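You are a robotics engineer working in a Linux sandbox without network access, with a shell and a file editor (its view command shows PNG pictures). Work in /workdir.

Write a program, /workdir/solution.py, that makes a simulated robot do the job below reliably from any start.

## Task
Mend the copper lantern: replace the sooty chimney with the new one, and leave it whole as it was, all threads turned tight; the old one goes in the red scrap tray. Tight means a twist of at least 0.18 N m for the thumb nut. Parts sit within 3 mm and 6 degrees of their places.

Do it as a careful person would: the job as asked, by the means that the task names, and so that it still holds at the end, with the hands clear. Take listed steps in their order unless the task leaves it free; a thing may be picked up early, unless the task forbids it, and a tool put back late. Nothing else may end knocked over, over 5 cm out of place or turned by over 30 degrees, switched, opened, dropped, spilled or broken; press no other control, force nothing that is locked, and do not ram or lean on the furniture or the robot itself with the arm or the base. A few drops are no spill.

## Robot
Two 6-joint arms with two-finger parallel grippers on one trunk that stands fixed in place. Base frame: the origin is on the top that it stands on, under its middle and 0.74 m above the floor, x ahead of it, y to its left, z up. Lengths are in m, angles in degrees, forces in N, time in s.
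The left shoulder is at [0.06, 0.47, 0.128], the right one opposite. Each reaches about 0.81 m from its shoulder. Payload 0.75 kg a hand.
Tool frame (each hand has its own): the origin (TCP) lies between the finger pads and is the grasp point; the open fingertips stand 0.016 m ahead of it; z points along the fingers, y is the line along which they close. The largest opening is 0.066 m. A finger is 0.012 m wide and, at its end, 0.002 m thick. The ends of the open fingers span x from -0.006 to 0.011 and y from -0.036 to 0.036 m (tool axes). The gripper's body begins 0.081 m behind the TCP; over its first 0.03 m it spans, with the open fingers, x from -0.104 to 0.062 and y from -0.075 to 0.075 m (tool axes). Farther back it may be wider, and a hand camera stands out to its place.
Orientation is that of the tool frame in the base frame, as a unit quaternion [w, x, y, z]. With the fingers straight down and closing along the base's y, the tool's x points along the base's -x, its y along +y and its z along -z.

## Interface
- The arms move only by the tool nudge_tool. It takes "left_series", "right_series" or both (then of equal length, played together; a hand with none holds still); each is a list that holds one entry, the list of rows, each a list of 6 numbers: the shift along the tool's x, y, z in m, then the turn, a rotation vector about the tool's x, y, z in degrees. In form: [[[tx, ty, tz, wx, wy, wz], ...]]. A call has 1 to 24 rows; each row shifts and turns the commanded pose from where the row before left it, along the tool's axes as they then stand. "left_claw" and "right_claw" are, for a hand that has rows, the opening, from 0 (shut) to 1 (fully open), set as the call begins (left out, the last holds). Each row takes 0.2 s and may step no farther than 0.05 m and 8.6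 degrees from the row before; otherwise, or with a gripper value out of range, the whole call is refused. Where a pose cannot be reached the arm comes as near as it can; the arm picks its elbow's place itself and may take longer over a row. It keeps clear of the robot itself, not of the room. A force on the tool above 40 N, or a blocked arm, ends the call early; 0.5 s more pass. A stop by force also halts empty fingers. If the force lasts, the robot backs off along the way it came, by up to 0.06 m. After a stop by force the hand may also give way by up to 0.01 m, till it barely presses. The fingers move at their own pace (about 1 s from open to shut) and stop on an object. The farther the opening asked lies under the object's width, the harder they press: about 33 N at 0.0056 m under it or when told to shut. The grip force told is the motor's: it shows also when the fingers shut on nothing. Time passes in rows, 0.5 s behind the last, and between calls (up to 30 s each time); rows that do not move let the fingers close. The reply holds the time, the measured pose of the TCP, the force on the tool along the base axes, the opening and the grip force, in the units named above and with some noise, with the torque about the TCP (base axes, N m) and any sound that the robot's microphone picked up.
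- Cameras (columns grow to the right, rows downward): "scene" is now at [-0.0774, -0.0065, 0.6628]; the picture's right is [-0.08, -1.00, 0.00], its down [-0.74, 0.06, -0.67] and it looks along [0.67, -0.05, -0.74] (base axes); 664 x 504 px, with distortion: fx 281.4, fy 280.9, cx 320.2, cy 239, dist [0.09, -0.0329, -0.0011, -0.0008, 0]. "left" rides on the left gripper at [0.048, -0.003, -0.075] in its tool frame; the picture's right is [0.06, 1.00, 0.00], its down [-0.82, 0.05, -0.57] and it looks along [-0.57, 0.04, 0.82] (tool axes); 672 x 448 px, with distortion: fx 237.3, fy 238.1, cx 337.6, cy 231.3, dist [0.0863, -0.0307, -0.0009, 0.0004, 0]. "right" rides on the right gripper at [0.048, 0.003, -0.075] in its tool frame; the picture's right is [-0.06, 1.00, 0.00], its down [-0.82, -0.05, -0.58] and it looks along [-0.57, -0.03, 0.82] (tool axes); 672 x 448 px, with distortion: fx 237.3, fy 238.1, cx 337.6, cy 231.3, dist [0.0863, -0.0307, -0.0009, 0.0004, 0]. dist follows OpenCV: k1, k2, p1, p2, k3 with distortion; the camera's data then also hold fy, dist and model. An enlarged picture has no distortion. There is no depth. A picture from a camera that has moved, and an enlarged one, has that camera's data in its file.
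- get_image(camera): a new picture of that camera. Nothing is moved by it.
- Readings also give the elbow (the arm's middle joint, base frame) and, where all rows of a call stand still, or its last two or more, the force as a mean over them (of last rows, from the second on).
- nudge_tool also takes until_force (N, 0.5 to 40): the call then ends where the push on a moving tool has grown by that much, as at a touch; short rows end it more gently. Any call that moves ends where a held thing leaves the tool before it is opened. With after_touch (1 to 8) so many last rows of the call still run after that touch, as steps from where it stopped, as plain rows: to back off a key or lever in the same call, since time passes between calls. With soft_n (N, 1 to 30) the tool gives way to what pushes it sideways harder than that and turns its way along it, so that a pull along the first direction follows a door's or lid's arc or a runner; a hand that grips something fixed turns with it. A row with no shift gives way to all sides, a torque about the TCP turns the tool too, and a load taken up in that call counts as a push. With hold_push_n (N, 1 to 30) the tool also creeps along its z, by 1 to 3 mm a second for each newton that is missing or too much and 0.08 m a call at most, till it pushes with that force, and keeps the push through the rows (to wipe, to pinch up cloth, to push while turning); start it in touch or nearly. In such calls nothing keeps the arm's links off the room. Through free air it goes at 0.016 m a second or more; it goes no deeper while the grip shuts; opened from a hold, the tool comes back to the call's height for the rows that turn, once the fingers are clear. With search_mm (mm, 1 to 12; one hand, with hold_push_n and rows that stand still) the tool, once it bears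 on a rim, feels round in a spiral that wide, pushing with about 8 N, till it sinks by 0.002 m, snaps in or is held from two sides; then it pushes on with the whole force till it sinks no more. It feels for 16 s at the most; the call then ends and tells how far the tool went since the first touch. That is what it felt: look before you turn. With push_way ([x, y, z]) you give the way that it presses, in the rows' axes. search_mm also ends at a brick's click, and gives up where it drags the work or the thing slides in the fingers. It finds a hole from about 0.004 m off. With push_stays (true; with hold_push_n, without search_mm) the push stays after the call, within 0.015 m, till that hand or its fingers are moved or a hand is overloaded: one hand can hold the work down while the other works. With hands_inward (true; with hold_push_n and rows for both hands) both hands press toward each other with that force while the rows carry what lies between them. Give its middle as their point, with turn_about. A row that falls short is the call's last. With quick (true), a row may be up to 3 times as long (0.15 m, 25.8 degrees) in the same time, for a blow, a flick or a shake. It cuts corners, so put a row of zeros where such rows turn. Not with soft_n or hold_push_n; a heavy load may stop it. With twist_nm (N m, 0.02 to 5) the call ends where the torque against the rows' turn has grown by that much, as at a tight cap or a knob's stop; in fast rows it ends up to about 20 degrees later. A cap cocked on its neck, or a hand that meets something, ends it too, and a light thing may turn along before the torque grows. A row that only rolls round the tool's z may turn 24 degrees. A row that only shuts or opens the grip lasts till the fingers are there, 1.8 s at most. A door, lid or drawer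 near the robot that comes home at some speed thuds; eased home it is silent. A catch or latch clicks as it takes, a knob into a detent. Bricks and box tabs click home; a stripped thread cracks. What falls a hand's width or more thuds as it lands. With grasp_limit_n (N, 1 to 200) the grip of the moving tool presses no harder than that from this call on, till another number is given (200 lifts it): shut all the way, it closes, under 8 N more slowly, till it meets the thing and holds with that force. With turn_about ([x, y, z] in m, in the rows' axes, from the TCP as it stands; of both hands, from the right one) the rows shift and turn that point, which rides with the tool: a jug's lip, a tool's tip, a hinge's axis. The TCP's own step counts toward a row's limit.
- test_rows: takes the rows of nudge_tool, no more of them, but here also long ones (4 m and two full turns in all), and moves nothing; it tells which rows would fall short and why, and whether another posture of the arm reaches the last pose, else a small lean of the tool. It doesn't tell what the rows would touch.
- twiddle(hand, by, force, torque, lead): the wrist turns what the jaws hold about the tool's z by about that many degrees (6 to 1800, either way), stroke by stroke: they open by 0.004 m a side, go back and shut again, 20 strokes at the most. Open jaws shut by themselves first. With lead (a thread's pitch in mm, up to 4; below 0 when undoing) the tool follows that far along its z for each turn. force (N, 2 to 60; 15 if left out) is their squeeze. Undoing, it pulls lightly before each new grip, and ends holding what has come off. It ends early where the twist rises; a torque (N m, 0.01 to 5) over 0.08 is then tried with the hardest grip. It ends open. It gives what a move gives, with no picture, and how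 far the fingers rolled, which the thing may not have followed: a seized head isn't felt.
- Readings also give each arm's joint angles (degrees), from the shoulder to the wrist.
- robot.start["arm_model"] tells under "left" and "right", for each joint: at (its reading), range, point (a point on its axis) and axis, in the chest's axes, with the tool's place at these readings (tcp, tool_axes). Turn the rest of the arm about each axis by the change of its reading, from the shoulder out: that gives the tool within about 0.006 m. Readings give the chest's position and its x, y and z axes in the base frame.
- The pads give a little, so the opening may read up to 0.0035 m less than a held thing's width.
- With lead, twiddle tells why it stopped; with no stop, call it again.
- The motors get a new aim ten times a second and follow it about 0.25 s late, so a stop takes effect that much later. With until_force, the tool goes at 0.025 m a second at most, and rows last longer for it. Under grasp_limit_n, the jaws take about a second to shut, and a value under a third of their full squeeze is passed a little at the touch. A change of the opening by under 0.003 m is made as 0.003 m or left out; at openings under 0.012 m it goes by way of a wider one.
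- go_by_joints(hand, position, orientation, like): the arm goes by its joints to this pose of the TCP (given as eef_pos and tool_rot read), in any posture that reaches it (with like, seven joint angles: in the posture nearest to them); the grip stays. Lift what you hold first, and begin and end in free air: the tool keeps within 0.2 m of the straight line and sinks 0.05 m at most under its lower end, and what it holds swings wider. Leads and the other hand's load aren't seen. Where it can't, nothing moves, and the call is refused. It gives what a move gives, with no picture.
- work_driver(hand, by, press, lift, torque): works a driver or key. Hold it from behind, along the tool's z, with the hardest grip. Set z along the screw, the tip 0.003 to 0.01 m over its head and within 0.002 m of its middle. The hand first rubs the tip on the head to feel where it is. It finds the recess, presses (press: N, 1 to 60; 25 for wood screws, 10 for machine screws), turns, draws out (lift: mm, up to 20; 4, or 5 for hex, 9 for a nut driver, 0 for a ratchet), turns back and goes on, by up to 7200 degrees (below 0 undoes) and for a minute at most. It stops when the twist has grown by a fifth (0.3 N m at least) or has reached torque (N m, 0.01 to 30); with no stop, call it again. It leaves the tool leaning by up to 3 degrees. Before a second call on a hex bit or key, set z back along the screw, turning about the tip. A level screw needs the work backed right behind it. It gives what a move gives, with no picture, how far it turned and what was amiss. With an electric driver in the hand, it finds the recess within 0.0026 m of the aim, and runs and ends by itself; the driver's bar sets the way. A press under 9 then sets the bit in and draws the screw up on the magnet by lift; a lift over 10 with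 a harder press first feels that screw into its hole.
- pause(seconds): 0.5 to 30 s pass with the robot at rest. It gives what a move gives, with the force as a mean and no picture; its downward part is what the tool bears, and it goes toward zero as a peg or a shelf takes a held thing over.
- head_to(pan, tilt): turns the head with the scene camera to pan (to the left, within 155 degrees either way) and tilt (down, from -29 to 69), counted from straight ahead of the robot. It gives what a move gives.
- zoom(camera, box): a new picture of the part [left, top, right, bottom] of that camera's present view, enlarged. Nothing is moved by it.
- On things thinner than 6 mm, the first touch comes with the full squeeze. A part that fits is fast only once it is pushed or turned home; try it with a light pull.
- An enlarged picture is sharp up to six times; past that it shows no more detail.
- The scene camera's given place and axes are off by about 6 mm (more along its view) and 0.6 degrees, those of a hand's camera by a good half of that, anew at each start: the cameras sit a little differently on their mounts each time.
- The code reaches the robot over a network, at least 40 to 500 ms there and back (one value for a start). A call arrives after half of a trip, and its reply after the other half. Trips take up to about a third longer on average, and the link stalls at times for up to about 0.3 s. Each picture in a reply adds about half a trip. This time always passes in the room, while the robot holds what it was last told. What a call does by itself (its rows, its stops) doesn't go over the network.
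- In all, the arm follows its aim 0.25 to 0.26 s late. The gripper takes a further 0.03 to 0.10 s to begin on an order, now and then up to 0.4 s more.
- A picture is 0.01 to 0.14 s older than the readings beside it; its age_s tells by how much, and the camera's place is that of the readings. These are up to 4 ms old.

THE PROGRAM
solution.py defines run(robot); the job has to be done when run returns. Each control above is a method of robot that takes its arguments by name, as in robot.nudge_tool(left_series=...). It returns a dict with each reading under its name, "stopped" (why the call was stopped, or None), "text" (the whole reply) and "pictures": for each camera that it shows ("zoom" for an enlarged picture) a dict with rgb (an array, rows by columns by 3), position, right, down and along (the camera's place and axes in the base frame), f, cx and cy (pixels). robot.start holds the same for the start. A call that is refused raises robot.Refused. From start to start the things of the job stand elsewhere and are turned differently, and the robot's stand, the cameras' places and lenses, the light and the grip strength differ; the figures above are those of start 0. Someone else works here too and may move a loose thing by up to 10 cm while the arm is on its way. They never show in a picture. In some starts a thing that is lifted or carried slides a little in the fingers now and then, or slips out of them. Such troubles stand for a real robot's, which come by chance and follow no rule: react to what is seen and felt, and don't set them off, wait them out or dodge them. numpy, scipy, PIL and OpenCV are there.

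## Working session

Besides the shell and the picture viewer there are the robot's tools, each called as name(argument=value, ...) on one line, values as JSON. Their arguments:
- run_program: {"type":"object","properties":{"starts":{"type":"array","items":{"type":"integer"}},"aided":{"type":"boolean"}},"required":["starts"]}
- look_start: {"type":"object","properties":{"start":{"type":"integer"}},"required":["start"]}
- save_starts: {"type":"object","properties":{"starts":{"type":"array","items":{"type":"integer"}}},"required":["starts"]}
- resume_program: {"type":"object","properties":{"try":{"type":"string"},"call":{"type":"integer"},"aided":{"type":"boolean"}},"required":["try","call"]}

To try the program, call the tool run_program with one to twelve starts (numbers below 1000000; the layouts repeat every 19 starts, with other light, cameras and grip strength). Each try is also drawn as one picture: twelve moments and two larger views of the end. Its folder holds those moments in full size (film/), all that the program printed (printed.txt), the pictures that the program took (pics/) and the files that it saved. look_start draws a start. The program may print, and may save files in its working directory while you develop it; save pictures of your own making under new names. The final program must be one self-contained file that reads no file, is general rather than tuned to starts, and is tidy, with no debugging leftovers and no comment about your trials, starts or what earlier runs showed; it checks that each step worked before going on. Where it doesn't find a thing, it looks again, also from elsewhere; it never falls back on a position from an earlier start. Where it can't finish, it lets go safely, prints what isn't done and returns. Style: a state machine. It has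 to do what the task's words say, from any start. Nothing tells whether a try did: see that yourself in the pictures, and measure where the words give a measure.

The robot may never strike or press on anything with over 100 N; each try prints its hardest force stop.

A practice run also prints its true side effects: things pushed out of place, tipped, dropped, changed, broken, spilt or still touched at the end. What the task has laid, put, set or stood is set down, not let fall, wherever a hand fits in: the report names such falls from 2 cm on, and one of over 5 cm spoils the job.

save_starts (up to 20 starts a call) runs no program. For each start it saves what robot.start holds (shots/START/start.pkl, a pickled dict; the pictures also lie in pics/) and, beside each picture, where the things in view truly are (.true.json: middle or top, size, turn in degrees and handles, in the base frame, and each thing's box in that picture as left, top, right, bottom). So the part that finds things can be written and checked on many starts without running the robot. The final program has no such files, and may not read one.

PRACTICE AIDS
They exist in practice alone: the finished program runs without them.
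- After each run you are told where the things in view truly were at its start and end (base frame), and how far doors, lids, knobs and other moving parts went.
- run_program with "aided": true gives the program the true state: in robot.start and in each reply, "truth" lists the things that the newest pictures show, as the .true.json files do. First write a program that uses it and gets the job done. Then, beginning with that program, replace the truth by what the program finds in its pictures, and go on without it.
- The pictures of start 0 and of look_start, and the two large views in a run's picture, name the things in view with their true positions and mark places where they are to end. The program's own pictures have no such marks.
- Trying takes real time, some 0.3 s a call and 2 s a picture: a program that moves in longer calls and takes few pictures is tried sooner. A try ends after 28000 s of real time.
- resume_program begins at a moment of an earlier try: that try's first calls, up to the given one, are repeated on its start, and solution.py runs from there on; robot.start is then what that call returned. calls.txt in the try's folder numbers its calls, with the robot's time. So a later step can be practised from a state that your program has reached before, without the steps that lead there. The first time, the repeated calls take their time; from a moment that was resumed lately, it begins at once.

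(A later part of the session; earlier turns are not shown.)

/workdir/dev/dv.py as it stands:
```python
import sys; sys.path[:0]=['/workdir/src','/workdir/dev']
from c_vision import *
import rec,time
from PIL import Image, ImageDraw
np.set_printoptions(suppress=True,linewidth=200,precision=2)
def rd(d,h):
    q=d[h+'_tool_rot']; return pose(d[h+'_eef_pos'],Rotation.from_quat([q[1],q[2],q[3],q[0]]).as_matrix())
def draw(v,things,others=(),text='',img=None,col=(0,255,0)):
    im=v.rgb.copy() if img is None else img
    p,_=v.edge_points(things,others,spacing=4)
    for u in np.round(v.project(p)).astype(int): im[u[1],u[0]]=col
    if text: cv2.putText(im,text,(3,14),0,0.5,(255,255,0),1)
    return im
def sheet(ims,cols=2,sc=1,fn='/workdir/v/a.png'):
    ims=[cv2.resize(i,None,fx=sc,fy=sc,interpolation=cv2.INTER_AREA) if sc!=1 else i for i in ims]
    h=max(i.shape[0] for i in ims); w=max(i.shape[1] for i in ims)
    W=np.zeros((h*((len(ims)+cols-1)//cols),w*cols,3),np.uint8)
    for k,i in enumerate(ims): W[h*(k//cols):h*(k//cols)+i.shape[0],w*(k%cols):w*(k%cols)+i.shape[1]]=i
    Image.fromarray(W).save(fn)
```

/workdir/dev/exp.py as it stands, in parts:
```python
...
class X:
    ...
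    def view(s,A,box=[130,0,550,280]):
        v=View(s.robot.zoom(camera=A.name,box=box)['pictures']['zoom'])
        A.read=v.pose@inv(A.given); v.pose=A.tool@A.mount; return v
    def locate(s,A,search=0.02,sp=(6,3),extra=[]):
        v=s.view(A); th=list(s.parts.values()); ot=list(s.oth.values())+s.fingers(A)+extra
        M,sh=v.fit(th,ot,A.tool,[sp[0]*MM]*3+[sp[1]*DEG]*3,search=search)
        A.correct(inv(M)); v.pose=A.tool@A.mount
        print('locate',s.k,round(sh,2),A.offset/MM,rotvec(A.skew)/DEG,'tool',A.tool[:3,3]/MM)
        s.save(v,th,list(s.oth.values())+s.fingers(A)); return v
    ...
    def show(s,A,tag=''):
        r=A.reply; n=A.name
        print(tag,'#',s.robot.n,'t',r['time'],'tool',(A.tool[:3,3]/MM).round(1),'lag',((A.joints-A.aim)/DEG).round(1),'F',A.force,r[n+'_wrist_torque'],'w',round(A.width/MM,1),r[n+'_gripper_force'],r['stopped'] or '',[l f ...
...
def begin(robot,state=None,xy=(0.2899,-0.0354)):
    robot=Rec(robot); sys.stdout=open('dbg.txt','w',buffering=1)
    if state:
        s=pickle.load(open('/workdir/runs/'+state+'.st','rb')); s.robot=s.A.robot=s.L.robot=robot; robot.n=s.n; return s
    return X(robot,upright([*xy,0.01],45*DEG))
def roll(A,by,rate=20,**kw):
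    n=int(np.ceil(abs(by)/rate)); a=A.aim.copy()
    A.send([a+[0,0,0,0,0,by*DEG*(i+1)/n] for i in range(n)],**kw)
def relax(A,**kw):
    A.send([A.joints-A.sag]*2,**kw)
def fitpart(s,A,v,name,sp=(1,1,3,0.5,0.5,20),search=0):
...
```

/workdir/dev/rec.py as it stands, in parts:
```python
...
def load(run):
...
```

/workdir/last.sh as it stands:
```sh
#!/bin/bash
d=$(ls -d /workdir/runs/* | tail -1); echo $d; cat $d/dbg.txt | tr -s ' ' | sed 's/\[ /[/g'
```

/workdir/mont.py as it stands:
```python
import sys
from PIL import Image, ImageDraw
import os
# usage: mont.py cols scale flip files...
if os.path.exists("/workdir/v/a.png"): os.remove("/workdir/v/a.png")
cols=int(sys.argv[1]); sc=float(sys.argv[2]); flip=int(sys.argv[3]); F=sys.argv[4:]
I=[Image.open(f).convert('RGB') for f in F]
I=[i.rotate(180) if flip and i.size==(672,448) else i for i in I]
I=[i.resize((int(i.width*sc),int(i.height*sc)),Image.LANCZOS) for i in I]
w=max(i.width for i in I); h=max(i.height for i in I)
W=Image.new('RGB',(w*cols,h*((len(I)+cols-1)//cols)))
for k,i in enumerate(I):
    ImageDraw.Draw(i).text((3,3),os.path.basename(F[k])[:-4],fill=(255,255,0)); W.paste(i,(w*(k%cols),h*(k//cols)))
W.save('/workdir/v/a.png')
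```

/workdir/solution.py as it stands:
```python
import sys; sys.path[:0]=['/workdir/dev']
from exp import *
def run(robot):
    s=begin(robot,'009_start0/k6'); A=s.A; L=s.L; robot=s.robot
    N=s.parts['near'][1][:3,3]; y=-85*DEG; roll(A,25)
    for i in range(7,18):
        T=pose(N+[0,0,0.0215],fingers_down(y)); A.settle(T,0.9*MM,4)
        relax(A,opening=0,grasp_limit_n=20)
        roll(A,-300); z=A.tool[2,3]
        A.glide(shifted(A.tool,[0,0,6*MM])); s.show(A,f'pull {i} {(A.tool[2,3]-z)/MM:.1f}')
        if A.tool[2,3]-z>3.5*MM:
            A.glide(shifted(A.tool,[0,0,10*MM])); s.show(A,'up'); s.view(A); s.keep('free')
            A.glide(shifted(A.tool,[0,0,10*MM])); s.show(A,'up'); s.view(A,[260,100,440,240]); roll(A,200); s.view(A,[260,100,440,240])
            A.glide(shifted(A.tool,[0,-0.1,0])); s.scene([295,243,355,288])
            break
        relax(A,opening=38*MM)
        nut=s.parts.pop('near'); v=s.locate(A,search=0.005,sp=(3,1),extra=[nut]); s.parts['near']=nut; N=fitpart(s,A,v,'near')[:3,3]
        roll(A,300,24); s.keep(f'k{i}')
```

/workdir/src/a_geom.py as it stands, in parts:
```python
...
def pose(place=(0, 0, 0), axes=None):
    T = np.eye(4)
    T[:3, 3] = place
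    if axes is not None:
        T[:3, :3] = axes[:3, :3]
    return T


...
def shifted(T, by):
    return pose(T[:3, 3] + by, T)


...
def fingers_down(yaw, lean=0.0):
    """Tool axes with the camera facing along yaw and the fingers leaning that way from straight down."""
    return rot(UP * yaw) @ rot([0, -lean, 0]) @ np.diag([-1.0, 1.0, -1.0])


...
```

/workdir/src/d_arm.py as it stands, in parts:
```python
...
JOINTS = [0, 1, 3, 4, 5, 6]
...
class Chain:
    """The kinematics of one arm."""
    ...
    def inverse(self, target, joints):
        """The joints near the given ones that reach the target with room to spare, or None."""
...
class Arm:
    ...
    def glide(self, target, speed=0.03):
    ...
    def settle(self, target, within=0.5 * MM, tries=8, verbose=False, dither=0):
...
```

resume_program(try="009_start0", call=54)

```text
start 0: the program crashed; ended at 94 s after 3 calls; force stops 0; side effects: ln nut0 is still touched; picture: runs/010_start0/film.png
truly, at the start (base frame, m): new chimney middle [0.379, 0.052, 0.046], turned -1.0 degrees; ribbed amber globe middle [0.29, -0.035, 0.093], turned 45.0 degrees; copper cowl middle [0.29, -0.035, 0.152], turned 45.0 degrees; brass yoke middle [0.29, -0.035, 0.189], turned 45.0 degrees; thumb nut middle [0.255, -0.071, 0.184], turned 45.0 degrees; thumb nut middle [0.325, 0.0, 0.184], turned 45.0 degrees; sooty chimney middle [0.29, -0.035, 0.084], turned 45.0 degrees; scrap top [0.417, 0.212, 0.014], turned 143.0 degrees; lantern foot middle [0.29, -0.035, 0.1], turned 45.0 degrees; red scrap tray middle [0.417, 0.212, 0.023], turned 143.0 degrees; grey work board middle [0.318, -0.064, 0.005], turned 45.0 degrees; lantern leaflet middle [0.328, 0.397, 0.133], turned 43.0 degrees
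truly, at the end (base frame, m): new chimney middle [0.379, 0.052, 0.046], turned 0.0 degrees; ribbed amber globe middle [0.29, -0.035, 0.093], turned 45.0 degrees; copper cowl middle [0.29, -0.035, 0.152], turned 45.0 degrees; brass yoke middle [0.29, -0.035, 0.189], turned 45.0 degrees; thumb nut middle [0.255, -0.07, 0.191], turned -78.0 degrees; thumb nut middle [0.325, 0.0, 0.184], turned 45.0 degrees; sooty chimney middle [0.29, -0.035, 0.084], turned 45.0 degrees; scrap top [0.417, 0.212, 0.014], turned 143.0 degrees; lantern foot middle [0.29, -0.035, 0.1], turned 45.0 degrees; grey work board middle [0.318, -0.064, 0.005], turned 45.0 degrees; lantern leaflet middle [0.328, 0.397, 0.133], turned 43.0 degrees; red scrap tray middle [0.417, 0.212, 0.023], turned 143.0 degrees
Traceback (most recent call last):
  File "solution.py", line 10, in run
    A.glide(shifted(A.tool,[0,0,6*MM])); s.show(A,f'pull {i} {(A.tool[2,3]-z)/MM:.1f}')
    ~~~~~~~^^^^^^^^^^^^^^^^^^^^^^^^^^^^
  File "/workdir/src/d_arm.py", line 115, in glide
    aims.append(np.where(np.abs(ahead - joints) > 1e-6, ahead - self.sag + np.sign(ahead - joints) * self.play, last))
                                ~~~~~~^~~~~~~~
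TypeError: unsupported operand type(s) for -: 'NoneType' and 'float'
```

```bash
cd /workdir; ./last.sh | grep -v locate; d=$(ls -d runs/* | tail -1); python3 mont.py 2 0.8 0 $(ls $d/pics/*.png | tail -4)
```

```text
/workdir/runs/010_start0
ls: cannot access 'runs/010_start0/pics/*.png': No such file or directory
Traceback (most recent call last):
  File "/workdir/mont.py", line 9, in <module>
    w=max(i.width for i in I); h=max(i.height for i in I)
ValueError: max() iterable argument is empty
```

View /workdir/v/a.png

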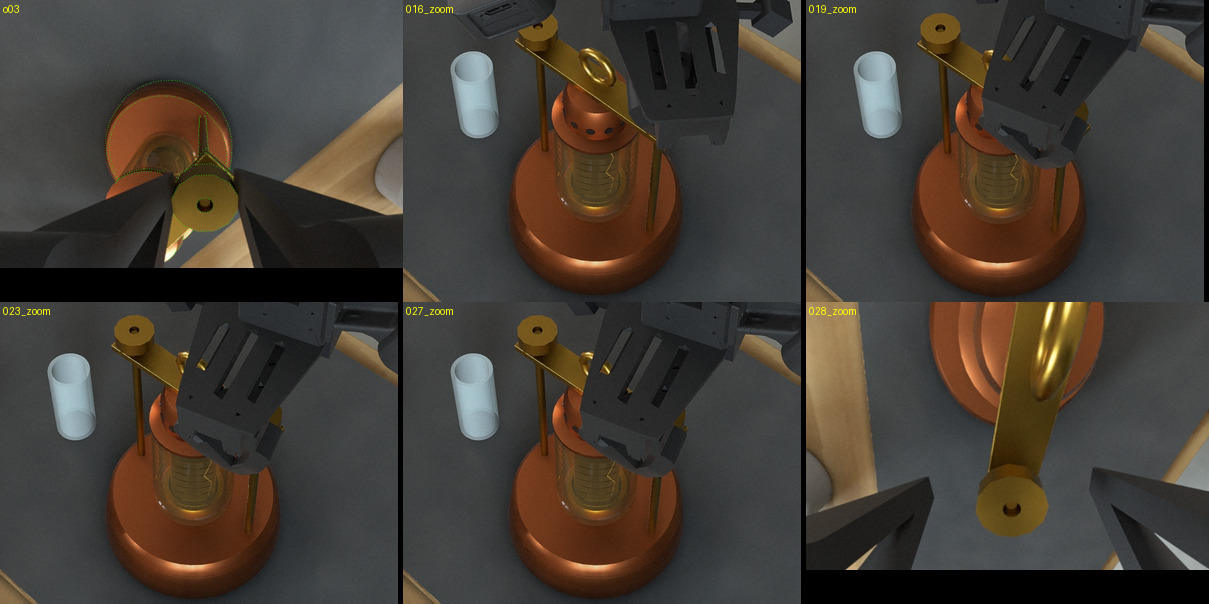

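```bash
cd /workdir; sed -i 's/y=-60\*DEG/y=-85*DEG; roll(A,25)/' solution.py; sed -i 's/^cols=/if os.path.exists("\/workdir\/v\/a.png"): os.remove("\/workdir\/v\/a.png")\ncols=/' mont.py
```

```text
(no output)
```

resume_program(try="009_start0", call=54)

```text
start 0: the program ran to its end; ended at 107 s after 16 calls; force stops 0; side effects: ln nut0 is still touched; picture: runs/011_start0/film.png
truly, at the start (base frame, m): new chimney middle [0.379, 0.052, 0.046], turned -1.0 degrees; ribbed amber globe middle [0.29, -0.035, 0.093], turned 45.0 degrees; copper cowl middle [0.29, -0.035, 0.152], turned 45.0 degrees; brass yoke middle [0.29, -0.035, 0.189], turned 45.0 degrees; thumb nut middle [0.255, -0.071, 0.184], turned 45.0 degrees; thumb nut middle [0.325, 0.0, 0.184], turned 45.0 degrees; sooty chimney middle [0.29, -0.035, 0.084], turned 45.0 degrees; scrap top [0.417, 0.212, 0.014], turned 143.0 degrees; lantern foot middle [0.29, -0.035, 0.1], turned 45.0 degrees; red scrap tray middle [0.417, 0.212, 0.023], turned 143.0 degrees; grey work board middle [0.318, -0.064, 0.005], turned 45.0 degrees; lantern leaflet middle [0.328, 0.397, 0.133], turned 43.0 degrees
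truly, at the end (base frame, m): new chimney middle [0.379, 0.052, 0.046], turned 0.0 degrees; ribbed amber globe middle [0.29, -0.035, 0.093], turned 45.0 degrees; copper cowl middle [0.29, -0.035, 0.152], turned 45.0 degrees; brass yoke middle [0.29, -0.035, 0.189], turned 45.0 degrees; thumb nut middle [0.253, -0.168, 0.218], turned 84.0 degrees; thumb nut middle [0.325, 0.0, 0.184], turned 45.0 degrees; sooty chimney middle [0.29, -0.035, 0.084], turned 45.0 degrees; scrap top [0.417, 0.212, 0.014], turned 143.0 degrees; lantern foot middle [0.29, -0.035, 0.1], turned 45.0 degrees; grey work board middle [0.318, -0.064, 0.005], turned 45.0 degrees; lantern leaflet middle [0.328, 0.397, 0.133], turned 43.0 degrees; red scrap tray middle [0.417, 0.212, 0.023], turned 143.0 degrees
```

```bash
cd /workdir; ./last.sh | grep -v locate; d=$(ls -d runs/* | tail -1); python3 mont.py 2 0.8 0 $(ls $d/pics/*.png | tail -4)
```

```text
/workdir/runs/011_start0
pull 7 4.5 # 62 t 99.5 tool [253.6 -71.2 205.7] lag [0.4 0.2 0.9 -0.7 -0.3 0.5] F [-3.5 -7.3 -4.2] [0.08, -0.04, -0.1] w 24.8 17.6 []
up # 63 t 100.7 tool [253.7 -71.2 215.5] lag [0.4 0.5 0.4 -0.8 0.3 0.6] F [-3.6 -7.6 -4.6] [0.09, 0.0, -0.02] w 24.8 18.7 []
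KEEP free 64
up # 65 t 102.1 tool [255. -71.6 223.9] lag [0.6 0.4 0.8 -0.9 -0.1 0.6] F [-3.9 -6.1 -4.2] [0.09, 0.01, -0.08] w 24.8 17.1 []
```

View /workdir/v/a.png

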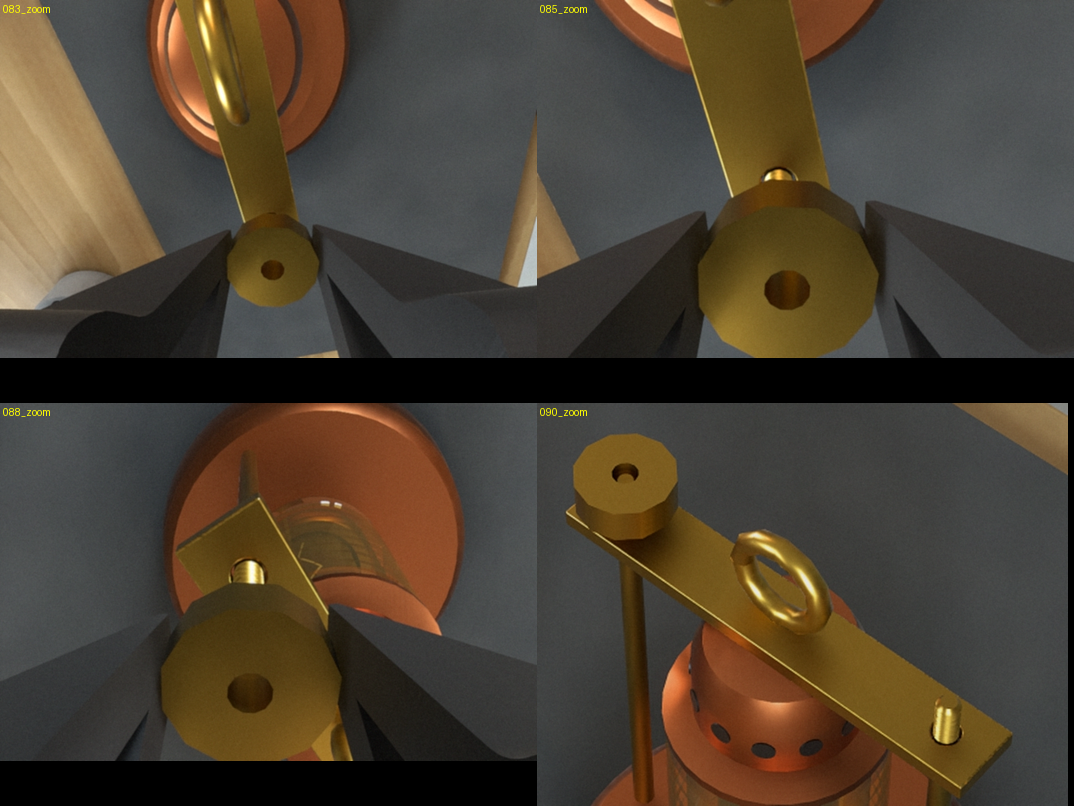

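```bash
cd /workdir; cat > solution.py <<'E'
import sys; sys.path[:0]=['/workdir/dev']
from exp import *
def run(robot):
    s=begin(robot,'011_start0/free'); A=s.A; L=s.L; robot=s.robot
    T=A.tool; A.learn=lambda b:None
    for dz in (3,6,9,12,15,18,22):
        A.glide(shifted(T,[0,0,-dz*MM])); s.show(A,f'down {dz}')
    relax(A)
    for i in range(9):
        if i<5:
            roll(A,300,twist_nm=0.3); s.show(A,f'rolled {i}')
        else:
            for k in range(10):
                roll(A,30,6); s.show(A,f'rolled {i} {k}')
                if abs(A.reply['right_wrist_torque'][2])>0.25: s.view(A); return
        if A.reply['stopped']: print(A.reply['text']); return
        relax(A,opening=38*MM)
        roll(A,-300,24)
        nut=s.parts.pop('near'); v=s.locate(A,search=0.005,sp=(3,1),extra=[nut]); s.parts['near']=nut; N=fitpart(s,A,v,'near')[:3,3]
        A.settle(pose(N+[0,0,0.0215],fingers_down(215*DEG)),0.9*MM,3)
        relax(A,opening=0,grasp_limit_n=15)
E
```

```text
(no output)
```

resume_program(try="011_start0", call=64)

```text
start 0: the program ran to its end; ended at 125 s after 17 calls; force stops 0; side effects: ln fount is still touched; ln nut0 is still touched; picture: runs/012_start0/film.png
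truly, at the start (base frame, m): new chimney middle [0.379, 0.052, 0.046], turned -1.0 degrees; ribbed amber globe middle [0.29, -0.035, 0.093], turned 45.0 degrees; copper cowl middle [0.29, -0.035, 0.152], turned 45.0 degrees; brass yoke middle [0.29, -0.035, 0.189], turned 45.0 degrees; thumb nut middle [0.255, -0.071, 0.184], turned 45.0 degrees; thumb nut middle [0.325, 0.0, 0.184], turned 45.0 degrees; sooty chimney middle [0.29, -0.035, 0.084], turned 45.0 degrees; scrap top [0.417, 0.212, 0.014], turned 143.0 degrees; lantern foot middle [0.29, -0.035, 0.1], turned 45.0 degrees; red scrap tray middle [0.417, 0.212, 0.023], turned 143.0 degrees; grey work board middle [0.318, -0.064, 0.005], turned 45.0 degrees; lantern leaflet middle [0.328, 0.397, 0.133], turned 43.0 degrees
truly, at the end (base frame, m): new chimney middle [0.379, 0.052, 0.046], turned -1.0 degrees; ribbed amber globe middle [0.29, -0.035, 0.093], turned 45.0 degrees; copper cowl middle [0.29, -0.035, 0.152], turned 45.0 degrees; brass yoke middle [0.29, -0.035, 0.189], turned 45.0 degrees; thumb nut middle [0.253, -0.084, 0.19], turned -125.0 degrees; thumb nut middle [0.325, 0.0, 0.184], turned 45.0 degrees; sooty chimney middle [0.29, -0.035, 0.084], turned 45.0 degrees; scrap top [0.417, 0.212, 0.014], turned 143.0 degrees; lantern foot middle [0.29, -0.035, 0.1], turned 45.0 degrees; grey work board middle [0.318, -0.064, 0.005], turned 45.0 degrees; lantern leaflet middle [0.328, 0.397, 0.133], turned 43.0 degrees; red scrap tray middle [0.417, 0.212, 0.022], turned 143.0 degrees
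```

```bash
cd /workdir; ./last.sh | grep -v locate
```

```text
/workdir/runs/012_start0
down 3 # 65 t 102.1 tool [255. -70.3 212.9] lag [0.6 1.7 -0.7 -0.9 0.5 0.2] F [4.5 7.5 2.5] [-0.06, 0.06, 0.03] w 24.8 17.5 []
down 6 # 66 t 103.3 tool [254.8 -70.9 208.7] lag [0.6 1.7 -0.4 -1. 0.4 0.6] F [3.6 7.4 2.3] [-0.07, 0.07, 0.06] w 24.8 18.0 []
down 9 # 67 t 104.5 tool [255.3 -70.5 207.2] lag [0.6 1.7 -0.7 -1. 0.5 0.2] F [2.5 7.5 1.9] [-0.08, 0.06, 0.07] w 24.8 18.4 []
down 12 # 68 t 105.6 tool [255.2 -70.6 206.9] lag [-0.1 1.3 -0.6 -1. 0.3 0.2] F [4.7 5.4 5.3] [-0.11, 0.09, 0.09] w 24.8 17.7 []
down 15 # 69 t 106.8 tool [255.9 -69.7 205.9] lag [-0.1 0. -0.9 -1.1 0.2 0.2] F [3. 2. 9.7] [-0.01, 0.11, 0.05] w 24.8 17.7 []
down 18 # 70 t 108.0 tool [256.9 -69. 202.9] lag [0.5 -0. -0.8 -1.1 -0.1 0.1] F [1.9 5.4 10. ] [-0.06, 0.09, 0.07] w 24.5 17.4 []
down 22 # 71 t 109.2 tool [257. -69. 201.] lag [-0.2 -0.1 -1.1 -1.1 0.1 0.3] F [2.4 2.2 9.2] [0.01, -0.03, 0.06] w 24.5 19.7 []
rolled 0 # 73 t 113.8 tool [262.6 -71.1 204. ] lag [-0.3 0.6 0.1 -1.2 0. -0.5] F [1.5 -2.9 -0.5] [0.08, 0.0, 0.1] w 24.5 20.4 []
 part near 0.28 [-50.61 0.91 171.36] axis [-0.57 -0.12] yaw 100.8
rolled 1 # 81 t 124.7 tool [259.2 -71.9 204.1] lag [-0.3 0.9 0.1 -1.4 0.2 -140.6] F [2.6 -1.1 2.2] [0.04, -0.11, 0.16] w 15.6 14.2 stopped in row 9 (right hand): the held thing left the tool; the commanded pose is now the measured one ['stopped in row 9 (right hand): the held thing left the tool; the commanded pose is now the measured one']
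time: 124.7
left_eef_pos: [0.2438, 0.4056, 0.3613]
left_tool_rot: [0.008, -0.001, 1.0, -0.009]
left_contact_force: [0.7, 0.2, 0.6]
left_wrist_torque: [-0.01, 0.03, 0.03]
left_grip_width: 0.066
left_gripper_force: 0.1
left_joint angles: [18.5, -25.7, 0.0, 88.6, 0.9, 115.9, 18.9]
left_elbow: [-0.0129, 0.494, 0.4243]
right_eef_pos: [0.2641, -0.0721, 0.2051]
right_tool_rot: [0.014, -0.462, 0.887, -0.021]
right_contact_force: [2.6, -1.1, 2.2]
right_wrist_torque: [0.04, -0.11, 0.16]
right_grip_width: 0.0156
right_gripper_force: 14.2
right_joint angles: [64.1, 17.6, 0.0, 70.7, -2.9, 91.8, 9.0]
right_elbow: [0.1241, -0.3371, 0.396]
right joints allow a turn about the tool's z of: [160.0, -180.0]
chest position: [0.0001, 0.0, 0.1282]
chest axes: [[1.0, 0.0, 0.0], [0.0, 1.0, 0.0], [0.0, 0.0, 1.0]]
head pan, tilt: [-4.5, 47.8]
stopped in row 9 (right hand): the held thing left the tool; the commanded pose is now the measured one
```

```bash
cd /workdir; cat > t.py <<'E'
import sys; sys.path.insert(0,'dev')
from dv import *
from d_arm import *
for run,sl in (('007',[slice(5,18),slice(21,34),slice(37,50)]),):
    L,P=rec.load(f'runs/{run}_start0')
    K=Chain(L[0][2],'right'); C=rd(L[0][2],'right'); D=[]
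    for n,kw,d in L:
        if n=='nudge_tool':
            for r in kw['right_series'][0]: C=C@pose(r[:3],rot(np.radians(r[3:])))
            qm=np.radians(d['right_joint angles'])[JOINTS]; q=K.inverse(C,qm)
            D.append(np.r_[C[:3,3]/MM,(np.array(d['right_eef_pos'])-C[:3,3])/MM,(qm-q)/DEG,d['right_contact_force']])
    D=np.array(D)
    print(D[2:34].round(2))
    X=np.vstack([D[s,:3] for s in sl]); R=np.vstack([D[s,3:6]-np.array([np.polyval(np.polyfit(range(13),D[s,3+k],1),range(13)) for k in range(3)]).T for s in sl])
    for k in range(3):
        ps=np.arange(0.4,4,0.005); c=[abs((R[:,k]*np.exp(2j*np.pi*X[:,k]/p)).mean())/R[:,k].std() for p in ps]
        o=np.argsort(c)[::-1][:3]; print(k,R[:,k].std(),ps[o],np.array(c)[o], 'at1',c[120],'at2',c[320])
E
python3 t.py | tr -s ' '
```

```text
[[ 439.57 -150.85 193.14 4.13 -1.75 0.36 -0.21 0.46 -0.99 -0.64 0.26 -0.08 -0.6 -0.6 1.2 ]
 [ 430.03 -146.28 182.43 4.37 -1.92 0.47 -0.21 0.56 -0.99 -0.74 0.36 -0.18 -1.2 -0.9 0.9 ]
 [ 428.22 -145.46 180.45 5.28 -2.44 1.85 -0.36 0.41 -1.14 -0.69 0.31 -0.23 0.8 0.7 1.2 ]
 [ 426.4 -144.66 178.49 4.3 -1.94 0.21 -0.21 0.56 -1.09 -0.84 0.46 0.02 -0.5 -1.4 -0.1 ]
 [ 424.57 -143.88 176.54 4.33 -1.52 -0.64 -0.16 0.71 -1.14 -0.69 0.51 0.07 3.3 2.4 3.1 ]
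 [ 422.73 -143.1 174.6 4.67 -1.7 -0. -0.31 0.76 -1.29 -0.64 0.56 -0.08 0.4 -1.3 1.3 ]
 [ 420.88 -142.34 172.68 5.22 -1.76 1.12 -0.36 0.61 -1.24 -0.59 0.41 -0.03 -0.3 -0.8 1.2 ]
 [ 419.03 -141.59 170.76 4.07 -2.71 -1.36 -0.31 0.66 -0.99 -0.74 0.66 0.02 -4.8 -5.1 -1.1 ]
 [ 417.17 -140.86 168.86 4.33 -2.24 -0.66 -0.26 0.71 -1.14 -0.89 0.61 -0.03 -2. -2.9 0.5 ]
 [ 415.31 -140.14 166.96 4.59 -2.16 -0.66 -0.21 0.76 -1.29 -0.74 0.76 0.02 -2.7 -4.2 -0.4 ]
 [ 413.43 -139.43 165.08 5.17 -2.67 -0.18 -0.36 0.71 -1.24 -0.69 0.61 -0.13 -2.2 -1.9 0.2 ]
 [ 411.55 -138.73 163.21 5.15 -2.17 -0.01 -0.31 0.76 -1.39 -0.64 0.76 -0.08 -2.5 -3.2 -0.6 ]
 [ 409.67 -138.05 161.36 5.13 -2.65 0.64 -0.46 0.71 -1.34 -0.59 0.61 -0.03 -1.2 -2.3 0.6 ]
 [ 407.78 -137.38 159.51 5.52 -1.92 -0.21 -0.41 0.76 -1.29 -0.54 0.56 -0.08 -1. -1. 0.9 ]
 [ 405.88 -136.73 157.68 3.92 -1.97 -1.78 -0.26 1.01 -1.34 -0.69 0.91 -0.03 -3.1 -3.4 -1.2 ]
 [ 403.97 -136.08 155.85 5.63 -1.72 -0.45 -0.31 0.86 -1.49 -0.84 0.56 -0.08 1.4 -0.1 1.4 ]
 [ 414.06 -139.66 165.71 -0.46 2.46 -10.91 0.49 1.66 -0.69 -0.54 0.46 0.72 -0.5 1.5 -0.7 ]
 [ 423.95 -143.62 175.9 -0.35 1.42 -15.4 0.29 2.16 -0.69 -0.24 0.76 0.32 -0.7 -0.6 -3.6 ]
 [ 425.79 -144.4 177.84 0.41 1.4 -14.94 0.44 2.21 -0.74 -0.79 0.81 0.67 0. -0.5 -3.1 ]
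 [ 427.61 -145.2 179.8 -0.11 2.3 -14. 0.39 2.06 -0.79 -0.54 0.66 0.62 3.9 4.2 -0.7 ]
 [ 429.43 -146.01 181.77 -0.33 1.41 -15.97 0.44 2.21 -0.64 -0.69 0.81 0.67 0.7 -0.2 -3.7 ]
 [ 431.24 -146.83 183.75 0.16 2.33 -13.95 0.49 1.96 -0.69 -0.64 0.56 0.32 2.9 3.4 -1.2 ]
 [ 433.04 -147.67 185.74 -0.14 2.17 -14.14 0.34 2.11 -0.84 -0.49 0.81 0.37 -3.1 -0.8 -2.8 ]
 [ 434.83 -148.52 187.74 0.47 2.72 -13.94 0.49 2.06 -0.89 -0.74 0.66 0.52 4. 5.2 0. ]
 [ 436.62 -149.38 189.76 -0.42 2.48 -14.36 0.44 2.11 -0.74 -0.59 0.71 0.47 -0.6 1.1 -3.7 ]
 [ 438.39 -150.26 191.78 0.91 1.76 -14.38 0.39 2.16 -0.79 -0.74 0.76 0.52 3.9 4.3 -0.3 ]
 [ 440.16 -151.14 193.82 -0.36 1.74 -15.62 0.44 2.21 -0.74 -0.59 1.01 0.47 -0.8 0.3 -4.1 ]
 [ 441.92 -152.05 195.87 0.08 2.25 -13.77 0.39 1.96 -0.69 -0.44 0.66 0.52 -0.9 1.2 -2.6 ]
 [ 443.67 -152.96 197.93 -0.17 1.76 -15.53 0.34 2.11 -0.54 -0.49 0.81 0.57 0.5 2. -2.1 ]
 [ 445.41 -153.89 199.99 -0.11 1.79 -16.09 0.39 2.26 -0.69 -0.64 0.96 0.52 -1.2 -0.5 -2.6 ]
 [ 447.14 -154.84 202.08 -0.04 1.64 -13.08 0.34 2.11 -1.04 -0.49 1.11 0.57 -2.4 -1.7 -3.6 ]
 [ 448.86 -155.79 204.17 0.54 2.99 -13.37 0.49 2.06 -0.89 -0.64 0.76 0.62 4.9 4.9 0.2 ]]
0 0.4102680900026272 [3.45 3.44 3.45] [0.41 0.41 0.41] at1 0.15584856148511067 at2 0.08978179265453434
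1 0.4067148944647894 [1.73 1.74 1.73] [0.29 0.29 0.29] at1 0.05626115064880699 at2 0.1821154694266038
2 0.9216403508522555 [0.66 0.91 0.92] [0.28 0.28 0.28] at1 0.2450768174625414 at2 0.11282130037040558
```

```bash
cd /workdir && ls . src dev runs && wc -l src/* dev/*.py && cat src/a_geom.py src/b_shapes.py
```

```text
.:
dev
last.sh
mont.py
pics
runs
shots
solution.py
src
start0
t.py
tab.py
v

dev:
__pycache__
bundle.py
dv.py
exp.py
kin.py
rec.py

runs:
002_start0
003_start0
004_start0
005_start0
006_start0
007_start0
008_start0
009_start0
010_start0
011_start0
012_start0

src:
__pycache__
a_geom.py
b_shapes.py
c_vision.py
d_arm.py
      0 src/__pycache__
     74 src/a_geom.py
     90 src/b_shapes.py
    148 src/c_vision.py
    141 src/d_arm.py
     40 dev/bundle.py
     19 dev/dv.py
     56 dev/exp.py
     56 dev/kin.py
     29 dev/rec.py
    653 totalwc: src/__pycache__: Is a directory
```

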